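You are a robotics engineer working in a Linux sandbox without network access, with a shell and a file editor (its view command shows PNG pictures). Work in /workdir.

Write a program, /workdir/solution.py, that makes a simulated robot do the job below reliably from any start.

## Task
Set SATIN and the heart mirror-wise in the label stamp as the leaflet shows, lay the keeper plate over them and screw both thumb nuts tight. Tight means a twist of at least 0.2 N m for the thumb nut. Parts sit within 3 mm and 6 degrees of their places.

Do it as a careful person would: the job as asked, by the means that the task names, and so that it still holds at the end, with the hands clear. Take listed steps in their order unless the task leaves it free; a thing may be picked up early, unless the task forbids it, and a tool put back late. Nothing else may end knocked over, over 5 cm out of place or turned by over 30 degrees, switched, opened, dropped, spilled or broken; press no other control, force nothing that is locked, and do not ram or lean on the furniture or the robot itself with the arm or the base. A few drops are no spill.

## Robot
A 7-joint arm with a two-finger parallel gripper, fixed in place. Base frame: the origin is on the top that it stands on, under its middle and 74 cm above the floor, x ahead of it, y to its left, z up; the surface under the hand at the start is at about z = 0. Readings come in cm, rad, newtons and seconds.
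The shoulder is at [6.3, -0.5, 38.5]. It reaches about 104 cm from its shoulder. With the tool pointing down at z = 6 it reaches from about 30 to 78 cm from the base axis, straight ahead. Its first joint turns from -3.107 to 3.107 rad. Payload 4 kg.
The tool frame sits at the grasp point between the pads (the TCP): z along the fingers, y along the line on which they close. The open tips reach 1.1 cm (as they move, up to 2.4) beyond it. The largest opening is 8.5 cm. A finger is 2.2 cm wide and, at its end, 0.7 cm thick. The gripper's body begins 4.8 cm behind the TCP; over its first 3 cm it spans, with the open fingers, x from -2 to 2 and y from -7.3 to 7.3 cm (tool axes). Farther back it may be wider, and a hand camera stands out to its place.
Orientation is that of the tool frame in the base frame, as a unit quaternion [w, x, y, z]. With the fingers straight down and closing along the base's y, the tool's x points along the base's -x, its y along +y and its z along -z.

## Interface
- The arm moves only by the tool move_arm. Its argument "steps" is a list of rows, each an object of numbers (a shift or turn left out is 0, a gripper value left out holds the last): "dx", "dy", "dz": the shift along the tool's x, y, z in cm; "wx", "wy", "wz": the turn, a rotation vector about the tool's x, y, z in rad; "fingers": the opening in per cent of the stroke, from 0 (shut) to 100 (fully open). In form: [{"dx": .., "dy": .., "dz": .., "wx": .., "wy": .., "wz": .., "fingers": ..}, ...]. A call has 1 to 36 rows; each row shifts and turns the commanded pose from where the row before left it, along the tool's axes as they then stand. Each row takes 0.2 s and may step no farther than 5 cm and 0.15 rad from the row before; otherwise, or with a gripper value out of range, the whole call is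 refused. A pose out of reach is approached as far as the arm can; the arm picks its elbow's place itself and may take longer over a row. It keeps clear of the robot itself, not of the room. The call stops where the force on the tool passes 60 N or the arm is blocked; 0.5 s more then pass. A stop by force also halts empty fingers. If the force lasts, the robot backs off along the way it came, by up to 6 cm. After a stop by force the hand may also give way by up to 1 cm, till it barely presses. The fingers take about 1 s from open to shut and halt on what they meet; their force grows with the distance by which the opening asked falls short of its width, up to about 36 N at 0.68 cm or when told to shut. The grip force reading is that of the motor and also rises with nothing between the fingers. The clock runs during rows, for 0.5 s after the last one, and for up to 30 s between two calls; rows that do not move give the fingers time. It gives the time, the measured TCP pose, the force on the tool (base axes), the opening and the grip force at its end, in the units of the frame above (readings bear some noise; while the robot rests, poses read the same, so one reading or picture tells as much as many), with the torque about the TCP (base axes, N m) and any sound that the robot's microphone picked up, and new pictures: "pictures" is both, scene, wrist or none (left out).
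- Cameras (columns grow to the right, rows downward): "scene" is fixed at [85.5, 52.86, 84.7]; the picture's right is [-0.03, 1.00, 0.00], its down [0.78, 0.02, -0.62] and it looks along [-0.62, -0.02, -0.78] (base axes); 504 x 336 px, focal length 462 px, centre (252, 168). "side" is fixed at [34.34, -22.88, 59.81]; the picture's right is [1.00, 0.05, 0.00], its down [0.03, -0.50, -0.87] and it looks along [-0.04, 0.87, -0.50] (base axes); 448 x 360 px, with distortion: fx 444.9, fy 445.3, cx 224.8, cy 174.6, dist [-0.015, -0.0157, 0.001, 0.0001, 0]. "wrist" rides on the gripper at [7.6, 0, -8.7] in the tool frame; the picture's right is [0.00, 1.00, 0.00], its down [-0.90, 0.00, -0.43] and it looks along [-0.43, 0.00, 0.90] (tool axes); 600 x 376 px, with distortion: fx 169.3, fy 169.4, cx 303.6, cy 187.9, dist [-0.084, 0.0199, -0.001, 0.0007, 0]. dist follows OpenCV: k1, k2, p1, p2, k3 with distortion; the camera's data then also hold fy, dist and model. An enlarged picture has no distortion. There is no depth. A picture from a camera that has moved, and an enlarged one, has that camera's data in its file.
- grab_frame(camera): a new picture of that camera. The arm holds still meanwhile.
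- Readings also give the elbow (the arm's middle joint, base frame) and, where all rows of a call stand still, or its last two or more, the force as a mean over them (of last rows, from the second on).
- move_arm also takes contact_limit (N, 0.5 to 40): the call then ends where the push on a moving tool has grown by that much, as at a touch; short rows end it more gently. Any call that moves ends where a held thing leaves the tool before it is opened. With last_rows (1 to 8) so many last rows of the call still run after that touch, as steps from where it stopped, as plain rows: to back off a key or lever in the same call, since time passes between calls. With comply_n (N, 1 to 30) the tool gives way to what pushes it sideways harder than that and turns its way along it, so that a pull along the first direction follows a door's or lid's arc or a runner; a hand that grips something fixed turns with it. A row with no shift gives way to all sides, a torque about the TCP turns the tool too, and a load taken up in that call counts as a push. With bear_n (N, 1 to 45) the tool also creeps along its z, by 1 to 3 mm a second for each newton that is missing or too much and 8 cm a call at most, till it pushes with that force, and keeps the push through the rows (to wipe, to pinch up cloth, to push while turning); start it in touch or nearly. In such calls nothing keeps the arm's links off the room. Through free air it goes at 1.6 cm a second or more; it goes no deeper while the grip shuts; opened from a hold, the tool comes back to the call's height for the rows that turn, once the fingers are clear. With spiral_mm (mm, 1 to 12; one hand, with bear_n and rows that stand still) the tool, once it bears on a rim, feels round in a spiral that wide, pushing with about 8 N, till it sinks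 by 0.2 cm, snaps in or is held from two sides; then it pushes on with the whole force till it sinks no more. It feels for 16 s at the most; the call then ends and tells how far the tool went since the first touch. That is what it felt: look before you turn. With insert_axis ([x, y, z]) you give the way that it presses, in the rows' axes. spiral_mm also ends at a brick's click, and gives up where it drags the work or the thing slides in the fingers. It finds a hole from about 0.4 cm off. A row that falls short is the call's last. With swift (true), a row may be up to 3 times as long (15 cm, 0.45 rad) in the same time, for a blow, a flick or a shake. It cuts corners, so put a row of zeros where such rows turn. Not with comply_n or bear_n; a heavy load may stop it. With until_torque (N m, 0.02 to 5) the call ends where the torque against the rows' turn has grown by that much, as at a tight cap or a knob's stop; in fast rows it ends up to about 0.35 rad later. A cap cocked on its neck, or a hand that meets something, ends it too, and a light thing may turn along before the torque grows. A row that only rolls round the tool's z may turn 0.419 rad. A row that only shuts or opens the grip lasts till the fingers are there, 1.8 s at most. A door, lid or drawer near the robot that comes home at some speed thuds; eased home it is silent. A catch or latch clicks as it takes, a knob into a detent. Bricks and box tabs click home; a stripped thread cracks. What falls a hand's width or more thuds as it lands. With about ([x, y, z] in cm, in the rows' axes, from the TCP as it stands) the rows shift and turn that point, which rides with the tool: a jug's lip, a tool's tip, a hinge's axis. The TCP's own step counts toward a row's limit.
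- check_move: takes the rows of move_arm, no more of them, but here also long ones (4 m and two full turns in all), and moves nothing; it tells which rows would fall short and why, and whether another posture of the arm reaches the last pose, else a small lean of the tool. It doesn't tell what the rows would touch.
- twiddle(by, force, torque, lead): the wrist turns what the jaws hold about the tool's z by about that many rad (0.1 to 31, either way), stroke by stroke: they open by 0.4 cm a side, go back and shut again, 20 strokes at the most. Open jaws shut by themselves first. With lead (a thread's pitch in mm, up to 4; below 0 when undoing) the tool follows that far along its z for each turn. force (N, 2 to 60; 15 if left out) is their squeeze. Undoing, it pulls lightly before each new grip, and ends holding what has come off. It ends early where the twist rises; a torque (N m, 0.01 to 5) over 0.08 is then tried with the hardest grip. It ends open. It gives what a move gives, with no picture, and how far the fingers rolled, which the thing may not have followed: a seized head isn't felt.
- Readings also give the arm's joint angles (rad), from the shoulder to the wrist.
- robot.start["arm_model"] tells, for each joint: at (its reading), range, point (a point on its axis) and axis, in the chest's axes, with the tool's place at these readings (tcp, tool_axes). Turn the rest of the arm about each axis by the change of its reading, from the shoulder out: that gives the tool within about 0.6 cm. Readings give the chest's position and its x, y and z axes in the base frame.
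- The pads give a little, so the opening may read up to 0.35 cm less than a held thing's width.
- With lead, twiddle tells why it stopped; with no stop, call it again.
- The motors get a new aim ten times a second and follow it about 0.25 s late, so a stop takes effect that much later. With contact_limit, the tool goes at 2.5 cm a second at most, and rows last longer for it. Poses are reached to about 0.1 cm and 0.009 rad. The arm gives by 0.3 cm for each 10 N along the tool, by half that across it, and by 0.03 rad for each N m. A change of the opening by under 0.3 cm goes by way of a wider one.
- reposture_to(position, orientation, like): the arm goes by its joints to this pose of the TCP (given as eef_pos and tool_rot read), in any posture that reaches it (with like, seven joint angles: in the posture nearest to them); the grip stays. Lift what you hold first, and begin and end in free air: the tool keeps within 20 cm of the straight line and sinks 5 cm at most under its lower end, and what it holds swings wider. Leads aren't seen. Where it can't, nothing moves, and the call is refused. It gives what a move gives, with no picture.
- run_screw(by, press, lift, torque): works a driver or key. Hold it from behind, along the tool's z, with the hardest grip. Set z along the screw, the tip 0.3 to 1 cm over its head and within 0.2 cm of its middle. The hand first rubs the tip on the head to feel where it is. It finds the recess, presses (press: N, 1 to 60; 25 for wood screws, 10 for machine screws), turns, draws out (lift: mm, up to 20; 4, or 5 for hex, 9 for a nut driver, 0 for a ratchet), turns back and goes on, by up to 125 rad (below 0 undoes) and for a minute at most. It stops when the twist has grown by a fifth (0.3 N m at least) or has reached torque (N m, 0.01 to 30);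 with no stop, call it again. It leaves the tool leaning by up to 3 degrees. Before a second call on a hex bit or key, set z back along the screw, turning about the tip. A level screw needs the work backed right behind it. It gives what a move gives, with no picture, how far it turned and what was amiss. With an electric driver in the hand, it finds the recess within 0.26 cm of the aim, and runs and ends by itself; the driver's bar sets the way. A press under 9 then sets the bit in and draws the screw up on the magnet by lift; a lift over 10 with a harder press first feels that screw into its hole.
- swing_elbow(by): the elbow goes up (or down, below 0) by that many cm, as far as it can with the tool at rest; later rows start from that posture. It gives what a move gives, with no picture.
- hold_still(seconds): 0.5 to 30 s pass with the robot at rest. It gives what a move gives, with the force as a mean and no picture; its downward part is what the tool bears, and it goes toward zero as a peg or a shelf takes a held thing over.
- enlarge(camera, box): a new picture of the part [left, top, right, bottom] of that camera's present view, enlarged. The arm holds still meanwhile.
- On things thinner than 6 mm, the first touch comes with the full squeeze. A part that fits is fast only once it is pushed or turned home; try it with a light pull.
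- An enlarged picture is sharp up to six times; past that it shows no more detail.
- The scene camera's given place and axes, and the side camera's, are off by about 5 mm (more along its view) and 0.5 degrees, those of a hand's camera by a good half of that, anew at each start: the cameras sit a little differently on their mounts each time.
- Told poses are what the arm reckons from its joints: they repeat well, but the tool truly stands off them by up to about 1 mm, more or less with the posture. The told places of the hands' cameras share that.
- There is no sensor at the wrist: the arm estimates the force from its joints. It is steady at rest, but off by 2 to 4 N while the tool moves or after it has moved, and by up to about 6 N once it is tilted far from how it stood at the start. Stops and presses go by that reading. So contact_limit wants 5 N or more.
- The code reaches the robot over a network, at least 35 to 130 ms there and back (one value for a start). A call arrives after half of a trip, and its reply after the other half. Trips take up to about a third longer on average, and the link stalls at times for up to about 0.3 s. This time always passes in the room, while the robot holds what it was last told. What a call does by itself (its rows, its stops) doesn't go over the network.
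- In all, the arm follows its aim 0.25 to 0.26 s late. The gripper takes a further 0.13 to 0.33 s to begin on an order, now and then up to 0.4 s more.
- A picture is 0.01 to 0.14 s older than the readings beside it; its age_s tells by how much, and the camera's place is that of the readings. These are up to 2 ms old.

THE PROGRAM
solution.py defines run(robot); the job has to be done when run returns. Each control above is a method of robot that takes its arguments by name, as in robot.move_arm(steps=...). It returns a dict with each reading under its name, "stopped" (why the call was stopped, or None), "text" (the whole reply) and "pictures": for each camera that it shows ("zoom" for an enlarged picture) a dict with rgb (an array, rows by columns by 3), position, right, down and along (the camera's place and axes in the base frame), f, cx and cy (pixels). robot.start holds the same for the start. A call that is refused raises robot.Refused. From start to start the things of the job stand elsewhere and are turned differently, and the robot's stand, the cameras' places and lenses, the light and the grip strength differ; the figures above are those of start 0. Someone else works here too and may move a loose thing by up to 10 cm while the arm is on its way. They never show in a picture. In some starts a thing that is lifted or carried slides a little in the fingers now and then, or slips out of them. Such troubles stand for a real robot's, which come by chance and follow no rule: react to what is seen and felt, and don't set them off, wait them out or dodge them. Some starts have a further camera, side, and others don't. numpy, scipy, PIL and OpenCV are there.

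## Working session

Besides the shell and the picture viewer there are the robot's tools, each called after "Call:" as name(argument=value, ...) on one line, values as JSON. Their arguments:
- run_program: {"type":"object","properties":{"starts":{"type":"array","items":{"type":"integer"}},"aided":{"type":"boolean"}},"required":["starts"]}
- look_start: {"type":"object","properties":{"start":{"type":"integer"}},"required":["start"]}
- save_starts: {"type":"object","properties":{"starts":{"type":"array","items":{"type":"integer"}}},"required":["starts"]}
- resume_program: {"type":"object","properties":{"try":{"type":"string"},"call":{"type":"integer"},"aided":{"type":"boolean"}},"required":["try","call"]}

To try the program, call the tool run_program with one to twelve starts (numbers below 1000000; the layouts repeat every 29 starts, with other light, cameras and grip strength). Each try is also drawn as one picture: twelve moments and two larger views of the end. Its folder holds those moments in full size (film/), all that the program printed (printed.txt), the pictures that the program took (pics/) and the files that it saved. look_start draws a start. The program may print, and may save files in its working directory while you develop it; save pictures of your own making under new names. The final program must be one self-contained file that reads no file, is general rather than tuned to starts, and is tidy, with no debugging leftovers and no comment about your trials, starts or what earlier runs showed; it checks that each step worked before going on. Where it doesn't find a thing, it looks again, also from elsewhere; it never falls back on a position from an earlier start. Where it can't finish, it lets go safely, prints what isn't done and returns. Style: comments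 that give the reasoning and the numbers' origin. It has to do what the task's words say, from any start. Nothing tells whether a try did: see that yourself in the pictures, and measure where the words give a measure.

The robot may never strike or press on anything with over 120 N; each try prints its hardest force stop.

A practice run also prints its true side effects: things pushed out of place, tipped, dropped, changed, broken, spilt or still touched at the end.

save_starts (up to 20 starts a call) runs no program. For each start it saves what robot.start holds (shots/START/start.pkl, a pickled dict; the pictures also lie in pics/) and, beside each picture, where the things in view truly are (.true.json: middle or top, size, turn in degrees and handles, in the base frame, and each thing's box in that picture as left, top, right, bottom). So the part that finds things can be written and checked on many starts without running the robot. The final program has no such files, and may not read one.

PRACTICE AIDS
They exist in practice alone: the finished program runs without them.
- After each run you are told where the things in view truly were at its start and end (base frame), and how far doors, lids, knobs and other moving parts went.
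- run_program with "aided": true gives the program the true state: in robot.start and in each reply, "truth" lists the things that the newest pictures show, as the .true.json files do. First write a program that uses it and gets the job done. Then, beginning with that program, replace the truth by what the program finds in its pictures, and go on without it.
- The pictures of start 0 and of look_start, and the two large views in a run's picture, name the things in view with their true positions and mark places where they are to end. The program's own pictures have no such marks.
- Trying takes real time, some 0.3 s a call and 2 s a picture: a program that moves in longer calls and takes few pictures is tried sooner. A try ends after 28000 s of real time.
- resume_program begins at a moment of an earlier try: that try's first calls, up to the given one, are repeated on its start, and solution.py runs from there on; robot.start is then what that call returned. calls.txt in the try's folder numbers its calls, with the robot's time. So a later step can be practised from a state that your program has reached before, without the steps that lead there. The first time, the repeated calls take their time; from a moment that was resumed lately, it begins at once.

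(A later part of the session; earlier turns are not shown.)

```bash
cd /workdir && cat src/j_handling.py; sed -n 1,203p src/i_grips.py
```

```text
# ---------------------------------------------------------------- taking up and putting down

class Handler:
    """Takes parts up and puts them down, and checks each time that it worked."""

    def __init__(self, bench, planner):
        self.bench, self.arm, self.planner = bench, bench.arm, planner
        self.grip = None         # the grip on the held part
        self.taken_from = None   # and the pose at which it lay

    def confirm(self, part):
        """A last look at a part before the hand closes in on it."""
        bench = self.bench
        view = bench.picture(part.middle, part.kind.frame)
        # One picture tells little of a tumbled part's depth and tilt, so these are held.
        spread = LEVEL if abs(part.pose[2, 2]) > 0.9995 else vec(0.06, 0.06, 0.06, 0.02, 0.02, 0.02)
        T, mark = fit_level(part.shape, part.pose, view, 1.0, bench.solids(without=[part]), spread)
        # Bright steel may mirror the board and lose its outline from one side. So if the search
        # has found the part again right where this look missed it before, the search is believed.
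        found_again = part.missed_at is not None and gap(part.missed_at, part.pose) < 0.5
        if mark > STILL_THERE and gap(part.pose, T) < 0.5:
            part.pose = T
            bench.place_holder(bench.holder.pose)
        elif not found_again:
            part.sure, part.missed_at = False, part.pose
            raise Mishap(f"the {part} doesn't show where it was")

    def pick(self, part, plan):
        bench, arm = self.bench, self.arm
        bench.go(plan.tool_at(part) @ shift(z=-STAND_OFF), plan.opening)
        self.confirm(part)
        T = plan.tool_at(part)
        arm.follow([T @ shift(z=-4)])
        touched = arm.feel_to(T) and gap(arm.tool, T) > 0.25
        if not touched:
            arm.settle(T, vec(0.1, 0.1, 0.1, 0.02, 0.02, 0.02), tries=2)
            arm.grip(0)
        # The pads give, so the opening reads up to 0.35 cm under the true width.
        if touched or not -0.4 < arm.width - plan.grip.width < 0.25:
            bench.doubt(part.middle, 8)
            arm.failed.append(T)
            arm.grip(plan.opening)
            arm.follow([T @ shift(z=-STAND_OFF)])
            raise Mishap(f"the fingers {'met something on the way to' if touched else 'missed'} the {part}")
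        # The pads have centred the part between them and turned it parallel to them.
        slid = (inv(arm.tool) @ T)[:3, 3] * (1, 0, 1)
        bench.hold(part, pose(p=slid) @ inv(plan.grip.tool))
        self.grip, self.taken_from, part.missed_at = plan.grip, part.pose, None
        arm.rise(1.5 if part.kind is HOLDER else 4.5)
        bench.check_hold()

    def measure_grip(self):
        """Sees how the part lies in the hand, where it can only slide and turn along the pads.
        Returns the picture, or None if the part doesn't show as it should."""
        bench, part = self.bench, self.bench.held
        view = self.arm.picture(part.middle, part.kind.frame)
        shape, T = part.kind.shape, view.tool @ bench.in_hand
        line = np.abs(self.grip.closing)
        firm = np.r_[0.1 + 0.05 * line, 0.012 + 0.02 * line]
        loose = np.r_[0.5 - 0.35 * line, 0.012 + 0.15 * line]
        kept = fit(shape, snap(shape, T, view, 0.25), [view], firm, prior=T)
        slid = snap(shape, T, view, 1.0, [self.grip.closing * a for a in np.arange(-5, 6) * 0.07])
        slid = fit(shape, slid, [view], loose, (0.25, 0.2, 0.15, 0.1, 0.06, 0.04, 0.03))
        # A freer fit always finds a little more support, so it has to win clearly.
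        marks = support(shape, kept, [view]), support(shape, slid, [view]) - 0.07
        if max(marks) < 0.35:
            return None
        part.pose = kept if marks[0] >= marks[1] else slid
        bench.in_hand = inv(view.tool) @ part.pose
        view.screens += part.solids
        return view

    def let_go(self):
        self.bench.held = None
        self.arm.grip(min(self.grip.width + 1, FULL_OPENING))

    def put_down(self, target):
        """Lowers the held part onto the board and leaves it there, to be looked at anew."""
        bench, arm, part = self.bench, self.arm, self.bench.held
        bench.go(shift(z=1.5 if part.kind is HOLDER else 3.5) @ target @ inv(bench.in_hand))
        if part.kind is not HOLDER:
            self.measure_grip()
        T = target @ inv(bench.in_hand)
        if arm.feel_to(shift(z=1) @ T) and arm.tool[2, 3] > T[2, 3] + 2:
            bench.doubt(target[:3, 3], 12)
            raise Mishap(f"something lies where the {part} was to go")
        arm.feel_to(shift(z=-0.25) @ T, 0.2)
        bench.check_hold()
        self.let_go()
        part.pose, part.sure = target, False
        arm.rise(5.5)

    def bring_in(self, part):
        """Sets a part upright on a free spot, or at least where the next grip can do that."""
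        plan = self.planner.to_free_spot(part)
        if plan is None:
            self.bench.doubt(part.middle, 8)
            raise Mishap(f"the {part} lies where the hand can't take it")
        self.pick(part, plan)
        self.put_down(plan.target)

    def empty_hand(self):
        """Puts the held part on a free spot or, for want of one, back where it lay."""
        target = self.planner.place_to_leave(self.bench.held, self.grip)
        self.put_down(self.taken_from if target is None else target)


# ---------------------------------------------------------------- choosing grips

STAND_OFF = 6.5   # from this far back the camera sees a part whole, between the open fingers
NUT_GRIP = 0.75   # the fingertips' height on a nut: they stay 0.2 cm over the glyphs when it is down
EASY_RANGE = (36.0, 60.0)   # distances from the first axis at which the hand can take any roll and lean


class Grip:
    """A way to hold a part. In the part's frame: the line on which the pads close, the way the
    fingers point, and the point midway between their tips."""

    def __init__(self, closing, approach, tips, width, cost=0.0):
        self.closing, self.width, self.cost = closing, width, cost
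        self.tool = pose(np.c_[np.cross(closing, approach), closing, approach], tips - tip_reach(width) * approach)


class Plan:
    """A grip, how to take it, and the pose to which the part then goes."""

    def __init__(self, grip, askew, opening, cost):
        self.grip, self.askew, self.opening, self.cost = grip, askew, opening, cost
        self.target = None

    def tool_at(self, part):
        """A hand that comes askew turns the part into line as it closes."""
        about = pose(p=part.middle)
        return about @ turn(Z * self.askew) @ inv(about) @ part.pose @ self.grip.tool


def leaning_grips(kind, leans):
    """Grips round the middle of a part, with the hand leaning about the line of closing."""
    if kind is BLOCK:
        lines, depths = [(Y, BLOCK_DEPTH), (X, BLOCK_WIDTH)], (0.6, 0.25, -0.1, -0.45)
        anchors = [vec(x, 0, SHOULDER / 2) for x in (0, -0.55, 0.55)]
    elif kind is NUT:
        lines = [(rot(Z * a) @ Y, 2 * NUT_RADIUS) for a in np.arange(6) * np.pi / 6]
        anchors, depths = [Z * 1.0], (0.6, 0.25, -0.1)
    elif kind is KEEPER:
        lines, anchors, depths = [(Y, 2 * KEEPER_HALF[1])], [Z * -KEEPER_THICK / 2], (0.8, 0.45, 0.12, -0.15)
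    else:
        lines, depths = [(Y, 2 * BASE_HALF[1])], (0.35, 0.0)
        anchors = [vec(x, 0, -BASE_THICK / 2) for x in (0, -1.5, 1.5)]
    grips = []
    for (line, width), side, lean, anchor in itertools.product(lines, (1, -1), leans, anchors):
        approach = rot(line * lean) @ -Z
        # A grip may be set off from the middle along the pads, but not across them.
        for rank, depth in enumerate(depths if anchor @ line == 0 else ()):
            cost = 0.12 * rank ** 2 + 0.5 * abs(anchor[0])
            grips.append(Grip(side * line, approach, anchor + depth * approach, width, cost))
    return grips


def seating_options(part, seat):
    """Pairs of a grip and the seats that the part may take with it."""
    if part.kind is KEEPER:
        return [(grip, [seat, seat @ HALF_TURN]) for grip in leaning_grips(KEEPER, np.arange(-6, 7) * 0.12)]
    if part.kind is NUT:
        turns = [turn(Z * a) for a in np.arange(12) * np.pi / 6]
        return [(Grip(T[:3, 1], -Z, Z * NUT_GRIP, 2 * NUT_RADIUS), [seat @ T for T in turns]) for T in turns]
    # The fingertips stay 0.2 cm over the rails. A finger is wider than a block, so it is set
    # off to the side where the row is still empty.
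    ways = [np.eye(4), HALF_TURN] if part.glyph in SAME_UPSIDE_DOWN else [np.eye(4)]
    return [(Grip(side * Y, -Z, apply(way, (-0.55, 0, RAIL_TOP + 0.23)), BLOCK_DEPTH), [seat @ way])
            for way in ways for side in (1, -1)]


class Planner:
    """Chooses grips that the arm reaches and that keep the hand clear of everything else."""

    def __init__(self, bench):
        self.bench, self.arm = bench, bench.arm

    def picking(self, part, grip, askew, others):
        """The plan for taking this grip, or None."""
        bench, arm = self.bench, self.arm
        plan = Plan(grip, askew, None, grip.cost + 6 * askew ** 2 + (askew != 0))
        T = plan.tool_at(part)
        way = [T @ shift(z=-back) for back in (0, 0.7, 1.5, 2.5, 4, STAND_OFF)]
        if T[2, 2] > -0.4 or not all(arm.reaches(P) for P in (T, way[-1], shift(z=5) @ T)):
            return None
        if bench.room([T], grip.width, others) < 0.1:
            return None
        for spare, cost in ((1.4 + 3 * abs(askew), 0.0), (0.7 + 2.5 * abs(askew), 0.3)):
            plan.opening = min(grip.width + spare, FULL_OPENING)
            room = bench.room(way, plan.opening, others + part.solids)
            if room > 0.1:
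                plan.cost += cost + arm.strain(T) + 2 * max(0.3 - room, 0)
                return plan
        return None

    def placing(self, grip, target, others):
        """The cost of setting a part down at a pose with this grip; infinite if it can't be."""
        bench, arm = self.bench, self.arm
        T = target @ grip.tool
        way = [T, shift(z=1.5) @ T, shift(z=3) @ T, shift(z=5.5) @ T]
        if T[2, 2] > -0.4 or not (arm.reaches(T) and arm.reaches(way[-1])):
            return np.inf
        clear = all(bench.room(way, width, others) > 0.08 for width in (grip.width, min(grip.width + 1, FULL_OPENING)))
        return arm.strain(T) if clear else np.inf

    def cheapest(self, part, options, askews=(0.0,)):
        """The best plan among pairs of a grip and a function that lists its targets with their costs."""
        others = self.bench.furniture() + self.bench.solids(without=[part])
        plans = [(self.picking(part, grip, askew, others), targets) for grip, targets in options for askew in askews]
        best, best_cost = None, np.inf
        for plan, targets in sorted((item for item in plans if item[0]), key=lambda item: item[0].cost):
            if plan.cost >= best_cost:
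                break
            for extra, target in targets(plan.grip):
                if plan.cost + extra + self.arm.strain(target @ plan.grip.tool) < best_cost:
                    cost = plan.cost + extra + self.placing(plan.grip, target, others)
                    if cost < best_cost:
                        best, best_cost, plan.target = plan, cost, target
        return best

    def to_seat(self, part, seat):
        """A plan that takes the part straight to its seat in the holder, or None."""
        holder = self.bench.holder.pose
        return self.cheapest(part, [(grip, lambda _, seats=seats: [(0, holder @ seat) for seat in seats])
                                    for grip, seats in seating_options(part, seat)]) if part.upright else None

    def free_spots(self, part):
        """A few places on the board, in easy reach and with room all round, near the part first."""
        bench = self.bench
        size = np.linalg.norm(part.kind.hull[:, :2], axis=1).max()
        grid = np.mgrid[-36:37:1.5, -29:LEAFLET_FOOT - 5 - size:1.5].reshape(2, -1).T
        spots = apply(bench.board, np.c_[grid, np.zeros(len(grid))])
        spots = spots[on_board(bench.board, spots, size + 2)]
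        room = distance_to(bench.solids(without=[part]) + bench.rests, spots + Z) - size
        radius = self.arm.radius(spots)
        marks = (np.minimum(room, 6) - 0.02 * np.linalg.norm(spots - part.middle, axis=1)
                 - 0.5 * np.abs(radius - np.clip(radius, *EASY_RANGE)))
        chosen = []
        for i in np.argsort(-marks):
            if len(chosen) < 3 and room[i] > 0.8 and all(np.linalg.norm(spots[i] - spot) > 8 for spot in chosen):
                chosen.append(spots[i])
        return chosen

    def resting_targets(self, part, grip, spots):
        """Poses at which a part held by this grip can be left at the spots, with their costs.
        Up to 0.35 rad from upright a block or nut drops onto its foot (it tips at 0.53). One that
        can't be stood up in one go is laid on its side, where the next grip is easier."""
        tilts = [(0.0, 0.0)]
        if part.kind in (BLOCK, NUT):
            tilts += [(side * tilt, cost) for side in (1, -1)
                      for tilt, cost in ((0.18, 0.5), (0.35, 1.5), (np.pi / 2, 6))]
        targets = []
        for (tilt, cost), (rank, spot) in itertools.product(tilts, enumerate(spots)):
            attitude = rot(grip.closing * tilt)
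            tool = attitude @ grip.tool[:3, :3]
            if tool[2, 2] > -0.4:
                continue
            for yaw in np.arange(12) * np.pi / 6:
                R = rot(Z * yaw) @ attitude
                x, y, _ = spot - R @ part.kind.middle
                targets.append((cost + 0.3 * rank, pose(R, (x, y, BOARD_TOP - (part.kind.hull @ R[2]).min()))))
        return targets

    def to_free_spot(self, part):
        """A plan that takes the part to where it can be gripped anew, or None."""
        spots = self.free_spots(part)
        leans = np.arange(-6, 7) * 0.175 if part.upright else np.arange(-18, 18) * 0.175
        options = [(grip, lambda grip: self.resting_targets(part, grip, spots))
                   for grip in leaning_grips(part.kind, leans)]
        return self.cheapest(part, options) or self.cheapest(part, options, (-0.45, -0.22, 0.22, 0.45))

    def place_to_leave(self, part, grip):
        """Where the part in the hand is most easily put down, or None."""
        others = self.bench.furniture() + self.bench.solids()
        targets = [(extra + self.placing(grip, target, others), target)
                   for extra, target in self.resting_targets(part, grip, self.free_spots(part))]
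        cost, target = min(targets, key=lambda item: item[0], default=(np.inf, None))
        return target if cost < np.inf else None

    def workable(self, T, margin):
        """Whether a holder at this pose lies on the board with both studs where the hand, pointing
        straight down, reaches them and can turn all the way round without meeting the leaflet."""
        board = self.bench.board
        studs = apply(T, [(-STUD_X, 0, 0), (STUD_X, 0, 0)])
        radius = self.arm.radius(studs)
        return (on_board(board, apply(T, HOLDER.hull[:8]), margin - 1.2).all()
                and radius.min() > 28 + margin and radius.max() < 70 - margin
                and apply(inv(board), studs)[:, 1].max() < LEAFLET_FOOT - 4.5 - margin)

    def to_workplace(self):
        """A plan that moves the holder as little as it takes to make it workable, or None."""
        bench, holder = self.bench, self.bench.holder
        others = bench.solids(without=[holder]) + bench.rests
        grid = np.mgrid[-9:9.1:1.0, -3.5:3.6:1.75].reshape(2, -1).T
        footprint = np.c_[grid, np.zeros(len(grid))]
        moves = sorted(itertools.product(range(-24, 25), range(-24, 25), np.arange(-4, 5) * 0.2),
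                       key=lambda m: np.hypot(m[0], m[1]) + 8 * abs(m[2]))
        targets = []
        for dx, dy, spin in moves:
            T = flat(*(holder.pose[:2, 3] + (dx, dy)), BOARD_TOP + HOLDER.rest, yaw_of(holder.pose) + spin)
            if self.workable(T, 1.5) and distance_to(others, apply(T, footprint)).min() > 2.2:
                targets.append((0.05 * len(targets), T))
                if len(targets) == 12:
                    break
        grips = leaning_grips(HOLDER, np.arange(-4, 5) * 0.15)
        return self.cheapest(holder, [(grip, lambda _: targets) for grip in grips])
```

```bash
cd /workdir; ls; cmp solution.py dev/final_v4.py && echo same; wc -l src/*.py; ls runs | tail -20
```

```text
__pycache__
dev
pics
runs
shots
solution.py
src
start0
same
    15 src/0_head.py
   134 src/a_geometry.py
    50 src/b_hand.py
   264 src/c_fit.py
   203 src/d_parts.py
   420 src/e_seeing.py
   205 src/f_arm.py
   238 src/g_bench.py
   257 src/h_search.py
   203 src/i_grips.py
   107 src/j_handling.py
   435 src/k_job.py
  2531 total
039_start6
040_start6
041_start23
042_start1
043_start1
044_start1
045_start1
046_start23
047_start1036
047_start1037
047_start1038
047_start1039
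047_start1040
047_start1041
047_start1042
047_start1043
047_start1044
047_start1045
047_start1046
047_start1047
```

```bash
cd /workdir; cat src/h_search.py
```

```text
# ---------------------------------------------------------------- searching for the parts

WANTED = {HOLDER: 1, KEEPER: 1, BLOCK: len(WORD), NUT: 2}
BORNE_OUT = 0.55     # true fits have a support of 0.7 and more, false ones under 0.45
STILL_THERE = 0.45   # a part that is where it is expected needs less
MOST_MISSES = 8      # after so many close looks in vain, new pictures promise more than further guesses


class Search:
    """Finds the board and the parts, and finds a part again when it isn't where it was."""

    def __init__(self, bench):
        self.bench, self.arm = bench, bench.arm
        self.calibrated = False
        self.failures = 0   # surveys that left something missing

    @property
    def anything_fell(self):
        return any(not part.sure for part in self.bench.parts)

    def above(self):
        """The side to look from: straight above or, after a failed survey, where the glare differs."""
        return Z + 0.3 * bool(self.failures) * rot(Z * 2.1 * self.failures) @ X

    def find_board(self):
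        bench, arm = self.bench, self.arm
        views = [View(picture, told_camera(picture), moved_boxes(arm.tool, hand_screens(arm.width)))
                 for name, picture in arm.robot.start["pictures"].items() if name != "side"]
        board, mark = find_board(views)
        for bearing in (0.0, 0.8, -0.8, 1.6):
            if mark > 0.35:
                break
            bench.go(arm.cartesian(bearing, 40, 45, 0, -0.5, 0))
            views.append(bench.picture())
            board, mark = find_board(views)
        if mark < 0.3:
            raise Stuck("the kit's board is nowhere to be seen")
        bench.board = board

    def tiles(self, places):
        """Pictures from above of the areas round these points of the board."""
        views = [self.bench.look(apply(self.bench.board, (x, y, 0)), 17, 34, self.above()) for x, y in places]
        return [view for view in views if view is not None]

    def missing(self, kind):
        return WANTED[kind] - sum(part.sure for part in self.bench.of(kind))

    def survey(self):
        """Looks over the board, then round it, until all parts are known."""
        bench = self.bench
        rounds = ([(-27, -3), (-27, -21), (0, -21), (0, -3), (27, -3), (27, -21)],
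                  [(40, -12), (14, -12), (14, -32), (-14, -32), (-14, -12), (-40, -12), (-36, 14), (36, 14)],
                  [(-45, -30), (-25, -45), (0, -45), (25, -45), (45, -30), (50, 5), (-50, 5)])
        for places in rounds:
            views = self.tiles(places)
            if not bench.parts:
                bench.board = fit_board(bench.board, views)
            self.collect(views)
            if not any(self.missing(kind) for kind in WANTED):
                return
        lacking = ", ".join(f"{self.missing(kind)} {kind.name}" for kind in WANTED if self.missing(kind))
        self.failures += 1
        # What is missing may be hidden by a part that is no longer where it was last seen.
        bench.doubt(bench.board[:3, 3], np.inf)
        raise (Mishap if self.failures < 3 else Stuck)(f"could not find {lacking}")

    def guesses(self, kind, views):
        """Poses at which these pictures may show a part of that kind, the likeliest first."""
        bench, board = self.bench, self.bench.board
        if kind is HOLDER:
            found = spot_plates(bench.holder.shape if bench.of(HOLDER) else HOLDER.shape, [HOLDER.rest], views, board)
        elif kind is KEEPER:
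            found = spot_plates(KEEPER.shape, [REST_HEIGHT + KEEPER_THICK, KEEPER_THICK], views, board)
        elif kind is BLOCK:
            # From straight above only a block's two shoulders are brass, which gives a mark of 0.08.
            found = spot_patches(views, board, [self.stray(BLOCK, view) for view in views], 0.03)
        else:
            levels = [0.0] + [part.pose[2, 3] - BOARD_TOP for part in bench.of(KEEPER) if part.seat is not None]
            found = spot_nuts(views, board, levels)[:WANTED[NUT] + 2]
            # One that lies on its side shows no bore, but its steel gives a mark of 0.3 and more.
            found += spot_patches(views, board, [self.stray(NUT, view) for view in views], 0.12)
        return [T for _, T in found]

    def stray(self, kind, view):
        """The pixels of a view that may show a block or a nut that isn't accounted for."""
        if kind is NUT:
            return stray_steel(view, self.bench.known())
        return stray_brass(view, [solid for part in self.bench.of(BLOCK) if part.sure and part is not self.bench.held
                                  for solid in part.solids])

    def collect(self, views):
        """Takes a close look at whatever in these pictures may be a missing part."""
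        bench = self.bench
        for view in views:
            view.screens += leaflet_boxes(bench.board)  # it shows pictures of the parts
        for kind in WANTED:
            looked, misses = [], 0
            for guess in self.guesses(kind, views) if views and self.missing(kind) else ():
                if not self.missing(kind) or misses == MOST_MISSES:
                    break
                middle = apply(guess, kind.middle)
                # A small part may have fallen onto the holder; nothing else lies on top of others.
                others = [part for part in bench.parts if part.sure and not (
                    part.kind in (HOLDER, KEEPER) and kind in (BLOCK, NUT) and self.anything_fell)]
                if (distance_to([solid for part in others for solid in part.solids], middle[None])[0] > 0.6
                        and all(np.linalg.norm(middle - other) > 1.5 for other in looked)):
                    looked.append(middle)
                    misses += self.note(self.examine(kind, guess)) is None

    def note(self, found):
        """Enters a part in the bench's list, as a new one or as one that had gone astray."""
        bench = self.bench
        if found is None:
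            return None
        same = [part for part in bench.of(found.kind) if part.seat is None]
        # The same letter or the same place settles it; else it is the nearest of the lost ones.
        match = [part for part in same if found.glyph and part.glyph == found.glyph]
        match = match or [part for part in same if part.sure and np.linalg.norm(part.middle - found.middle) < 1.2]
        match = match or [part for part in same if not part.sure and not (found.glyph and part.glyph)]
        if match:
            part = min(match, key=lambda part: gap(part.pose, found.pose))
            part.pose, part.glyph, part.sure = found.pose, found.glyph, True
        elif len(bench.of(found.kind)) < WANTED[found.kind]:
            part = found
            bench.parts.append(part)
        else:
            return None
        if part.kind is HOLDER:
            bench.place_holder(part.pose)
        if part.kind is KEEPER and not bench.rests and part.pose[2, 3] > BOARD_TOP + REST_HEIGHT:
            bench.rests = [(part.pose @ shift(x, 0, -KEEPER_THICK - REST_HEIGHT / 2), vec(0.55, 3.8, REST_HEIGHT / 2))
                           for x in (-5.2, 5.2)]
        return part

    def examine(self, kind, guess):
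        """The part of that kind that a close look finds near the guessed pose, or None."""
        if kind is HOLDER:
            T = self.examine_holder(guess)
        elif kind is KEEPER:
            T = self.examine_keeper(guess)
        else:
            return self.examine_small(kind, apply(guess, kind.middle))
        return None if T is None else Part(kind, T)

    def possible(self, kind, T):
        """Whether a part can lie like this: on something, and not inside anything."""
        middle, lowest = apply(T, kind.middle), apply(T, kind.hull)[:, 2].min()
        floors = self.bench.floors(middle)
        inside = distance_to(self.bench.known(), middle[None])[0] < (0.1 if kind is KEEPER else 0.4)
        return min(floors) - 0.5 < lowest < max(floors) + 1.6 and not inside

    def side_views(self, point, radius, distance):
        sides = [Z + 0.7 * rot(Z * (a + self.failures)) @ self.arm.outward(point) for a in (-2.0, 2.0)]
        views = [self.bench.look(point, radius, distance, side) for side in sides]
        return [view for view in views if view is not None]

    def examine_keeper(self, guess):
        point = apply(guess, KEEPER.middle)
        view = self.bench.look(point, 10.5, 23, self.above())
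        if view is None:
            return None
        level, mark = fit_level(KEEPER.shape, flat(*guess[:3, 3], yaw_of(guess)), view, 1.5)
        if mark < 0.3:
            return None
        # From above, a plate that leans on one rest looks much like a level one.
        T, point = level, apply(level, KEEPER.middle)
        views = [view] + self.side_views(point, 11, 25)
        if len(views) > 1:
            T, mark = fit_tumbled(KEEPER, level, views, point, functools.partial(self.possible, KEEPER))
        if mark < BORNE_OUT:
            return None
        return level if gap(T, level) < 0.3 and T[2, 2] > np.cos(0.03) else T

    def examine_small(self, kind, point):
        """A block or nut that stands flat shows its pose from above; else it takes more views."""
        bench = self.bench
        for _ in range(2):
            view = bench.look(point, 4, 19, self.above())
            if view is None:
                return None
            if kind is NUT:
                T, mark = fit_flat_nut(view, point, bench.floors(point))
                if mark > BORNE_OUT and self.possible(NUT, T):
                    return Part(NUT, T)
            pixel = patch_middle(view, self.stray(kind, view), point)
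            if pixel is None:
                return None
            point, before = view.on_plane(pixel, point[2])[0], point
            if np.linalg.norm(point - before) < 1.5:  # else the picture may cut it off
                break
        if kind is BLOCK:
            T, glyph, mark = fit_upright_block(view, pixel, bench.floors(point))
            if mark > BORNE_OUT and self.possible(BLOCK, T):
                return Part(BLOCK, T, glyph)
        views, pixels = [view], [pixel]
        for side in self.side_views(point, 5.5, 20):
            pixel = patch_middle(side, self.stray(kind, side), point, 3)
            if pixel is not None:
                views, pixels = views + [side], pixels + [pixel]
        if len(views) < 2:
            return None
        for view in views:
            view.screens += grown(bench.known(), -0.15)
        T, mark = fit_tumbled(kind, None, views, crossing(views, pixels), functools.partial(self.possible, kind))
        if mark < (BORNE_OUT if kind is BLOCK else STILL_THERE):  # steel on a grey board has fainter edges
            return None
        if not on_board(bench.board, point, 3):
            tops = clutter_near(point, views, bench.board, moved_boxes(T, kind.solids))
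            bench.clutter += [box((x, y, z / 2), (0.2, 0.2, z / 2)) for x, y, z in tops[::3]]
        if kind is NUT:
            # Its spin is free; with y level, the fingers can close along it.
            return Part(NUT, T @ turn(Z * np.arctan2(T[2, 1], T[2, 0])))
        glyph, read, match = read_glyph(T, views[0]) if T[2, 2] > 0.98 else (None, T, 0)
        return Part(BLOCK, read, glyph) if match > 0.7 else Part(BLOCK, T)

    def examine_holder(self, guess):
        """Views of both long sides tell which is the front. The first time, they and a view
        along the holder also tell where the camera truly sits on the hand."""
        bench, arm = self.bench, self.arm
        toward = guess[:3, 0] * np.sign(-guess[:3, 0] @ arm.outward(guess[:3, 3]))
        shape, views, seen = bench.holder.shape if bench.of(HOLDER) else HOLDER.shape, [], []
        for side in (guess[:3, 1], -guess[:3, 1], toward)[:2 if self.calibrated else 3]:
            view = bench.look(guess[:3, 3], 9, 22, Z + 0.5 * side)
            if view is None:
                continue
            rises = (0,) if self.calibrated else (-0.6, -0.2, 0.2, 0.6, 1.0)
            T, mark = fit_level(shape, guess, view, 2.0, spread=TIPPED, rises=rises)
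            if mark > STILL_THERE:
                views.append(view)
                seen.append(fit(shape, T, [view], LOOSE, (0.1, 0.06, 0.05)))
            elif not views:
                return None
        if len(views) < 2:
            return None
        tilted = not on_board(bench.board, apply(seen[0], HOLDER.hull)).all()
        mount, T = calibrate(arm.mount, shape, views, seen, tilted)
        if not self.calibrated:
            arm.mount, self.calibrated = mount, True
        for view in views:
            view.camera = view.tool @ mount
        contrasts = [[print_contrast(option, view) for view in views] for option in (T, T @ HALF_TURN)]
        # Plain steel gives under 1 and the print over 3; a side that wasn't seen counts as between.
        front, back = (max([c for c in side if c is not None], default=1.7) for side in contrasts)
        return T if front >= back else T @ HALF_TURN

    def locate(self, part):
        """Makes sure of where a loose part is: there, else nearby, else anywhere."""
        bench = self.bench
        part.sure = False
        self.note(self.examine(part.kind, part.pose))
        if not part.sure:
            x, y, _ = apply(inv(bench.board), part.middle)
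            self.collect(self.tiles([(x, min(y, 3))]))
        if not part.sure:
            self.survey()
```

```bash
cd /workdir; cat runs/047_start1045/printed.txt | head -60; ls runs/047_start1045/pics | head -100; sed -n 1,140p runs/047_start1045/calls.txt | cut -c1-160
```

```text
Trying again: the type holder slipped out of the fingers.
Trying again: the type holder doesn't show where it was.
Trying again: the type holder doesn't show where it was.
Trying again: could not find 1 type holder.
Trying again: could not find 1 type holder, 1 thumb nut.
Stopped: could not find 1 type holder, 1 thumb nut. Not done: set the S block, set the A block, set the T block, set the I block, set the N block, set the heart block, lay the keeper plate, put a thumb nut on, put a thumb nut on, spin a thumb nut down, spin a thumb nut down, screw a thumb nut tight, screw a thumb nut tight.
000_scene.json
000_scene.png
000_side.json
000_side.png
000_wrist.json
000_wrist.png
002_zoom.json
002_zoom.png
005_zoom.json
005_zoom.png
007_zoom.json
007_zoom.png
010_zoom.json
010_zoom.png
012_zoom.json
012_zoom.png
014_zoom.json
014_zoom.png
017_zoom.json
017_zoom.png
020_zoom.json
020_zoom.png
023_zoom.json
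023_zoom.png
026_zoom.json
026_zoom.png
029_zoom.json
029_zoom.png
032_zoom.json
032_zoom.png
035_zoom.json
035_zoom.png
037_zoom.json
037_zoom.png
040_zoom.json
040_zoom.png
043_zoom.json
043_zoom.png
047_zoom.json
047_zoom.png
049_zoom.json
049_zoom.png
052_zoom.json
052_zoom.png
054_zoom.json
054_zoom.png
056_zoom.json
056_zoom.png
059_zoom.json
059_zoom.png
062_zoom.json
062_zoom.png
064_zoom.json
064_zoom.png
067_zoom.json
067_zoom.png
077_zoom.json
077_zoom.png
080_zoom.json
080_zoom.png
082_zoom.json
082_zoom.png
085_zoom.json
085_zoom.png
087_zoom.json
087_zoom.png
089_zoom.json
089_zoom.png
1002_zoom.json
1002_zoom.png
1004_zoom.json
1004_zoom.png
1006_zoom.json
1006_zoom.png
1008_zoom.json
1008_zoom.png
1010_zoom.json
1010_zoom.png
1012_zoom.json
1012_zoom.png
1016_zoom.json
1016_zoom.png
1020_zoom.json
1020_zoom.png
1022_zoom.json
1022_zoom.png
1024_zoom.json
1024_zoom.png
1029_zoom.json
1029_zoom.png
1032_zoom.json
1032_zoom.png
1034_zoom.json
1034_zoom.png
1036_zoom.json
1036_zoom.png
1039_zoom.json
1039_zoom.png
1041_zoom.json
1041_zoom.png
1 4.4 s move_arm
2 4.5 s enlarge
3 6.5 s move_arm
4 6.6 s enlarge
5 9.8 s move_arm
6 9.9 s enlarge
7 11.9 s move_arm
8 12.0 s enlarge
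9 14.9 s move_arm
10 14.9 s enlarge
11 16.8 s move_arm
12 16.9 s enlarge
13 24.7 s move_arm
14 24.8 s enlarge
15 31.3 s move_arm
16 31.4 s enlarge
17 40.3 s move_arm
18 40.3 s enlarge
19 53.0 s move_arm
20 53.1 s enlarge
21 59.1 s move_arm
22 59.1 s enlarge
23 64.6 s move_arm
24 64.7 s enlarge
25 73.5 s move_arm
26 73.6 s enlarge
27 78.5 s move_arm
28 78.6 s enlarge
29 83.2 s move_arm
30 83.3 s enlarge
31 95.4 s move_arm
32 95.5 s enlarge
33 100.4 s move_arm
34 103.0 s hold_still
35 103.1 s enlarge
36 108.0 s move_arm
37 108.0 s enlarge
38 119.6 s move_arm
39 119.6 s enlarge
40 123.1 s move_arm
41 123.2 s enlarge
42 125.5 s move_arm
43 125.6 s enlarge
44 128.6 s move_arm
45 128.7 s enlarge
46 136.9 s move_arm
47 137.0 s enlarge
48 139.3 s move_arm
49 139.4 s enlarge
50 145.0 s move_arm
51 145.1 s enlarge
52 146.2 s move_arm
53 149.0 s move_arm
54 150.7 s move_arm
55 151.7 s move_arm
56 153.8 s move_arm
57 154.6 s move_arm
58 157.6 s move_arm
59 160.2 s hold_still
60 160.3 s enlarge
61 162.2 s move_arm
62 162.4 s enlarge
63 167.8 s move_arm
64 167.9 s enlarge
65 173.9 s move_arm
66 174.0 s enlarge
67 176.7 s move_arm
68 176.8 s enlarge
69 180.2 s move_arm
70 180.3 s enlarge
71 181.4 s move_arm
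72 184.2 s move_arm
73 185.2 s move_arm
74 186.2 s move_arm
75 188.1 s move_arm
76 189.1 s move_arm
77 192.3 s move_arm
78 193.5 s move_arm
79 195.0 s move_arm
80 196.2 s move_arm
81 197.4 s move_arm
82 200.2 s move_arm
83 200.3 s enlarge
84 205.8 s move_arm
85 205.9 s enlarge
86 209.3 s move_arm
87 209.4 s enlarge
88 210.6 s move_arm
89 213.4 s move_arm
90 215.3 s move_arm
91 216.3 s move_arm
92 217.2 s move_arm
93 218.4 s move_arm
94 220.6 s move_arm
95 221.8 s move_arm
96 223.0 s move_arm
97 225.9 s move_arm
98 225.9 s enlarge
99 231.2 s move_arm
100 231.3 s enlarge
101 233.5 s move_arm
102 233.6 s enlarge
103 236.1 s move_arm
104 236.2 s enlarge
105 241.6 s move_arm
106 241.7 s enlarge
107 245.2 s move_arm
108 245.3 s enlarge
109 246.4 s move_arm
110 249.2 s move_arm
111 251.1 s move_arm
112 252.1 s move_arm
113 253.1 s move_arm
114 254.3 s move_arm
115 256.5 s move_arm
116 258.5 s move_arm
117 259.7 s move_arm
118 262.7 s move_arm
119 262.8 s enlarge
120 268.4 s move_arm
121 268.5 s enlarge
122 272.4 s move_arm
123 272.5 s enlarge
124 273.6 s move_arm
125 276.4 s move_arm
126 278.3 s move_arm
127 279.3 s move_arm
128 280.4 s move_arm
129 281.6 s move_arm
130 283.9 s move_arm
131 285.0 s move_arm
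132 286.2 s move_arm
133 289.2 s move_arm
134 289.4 s enlarge
135 294.9 s move_arm
136 295.0 s enlarge
137 298.9 s move_arm
138 299.0 s enlarge
139 300.1 s move_arm
140 303.0 s move_arm
```

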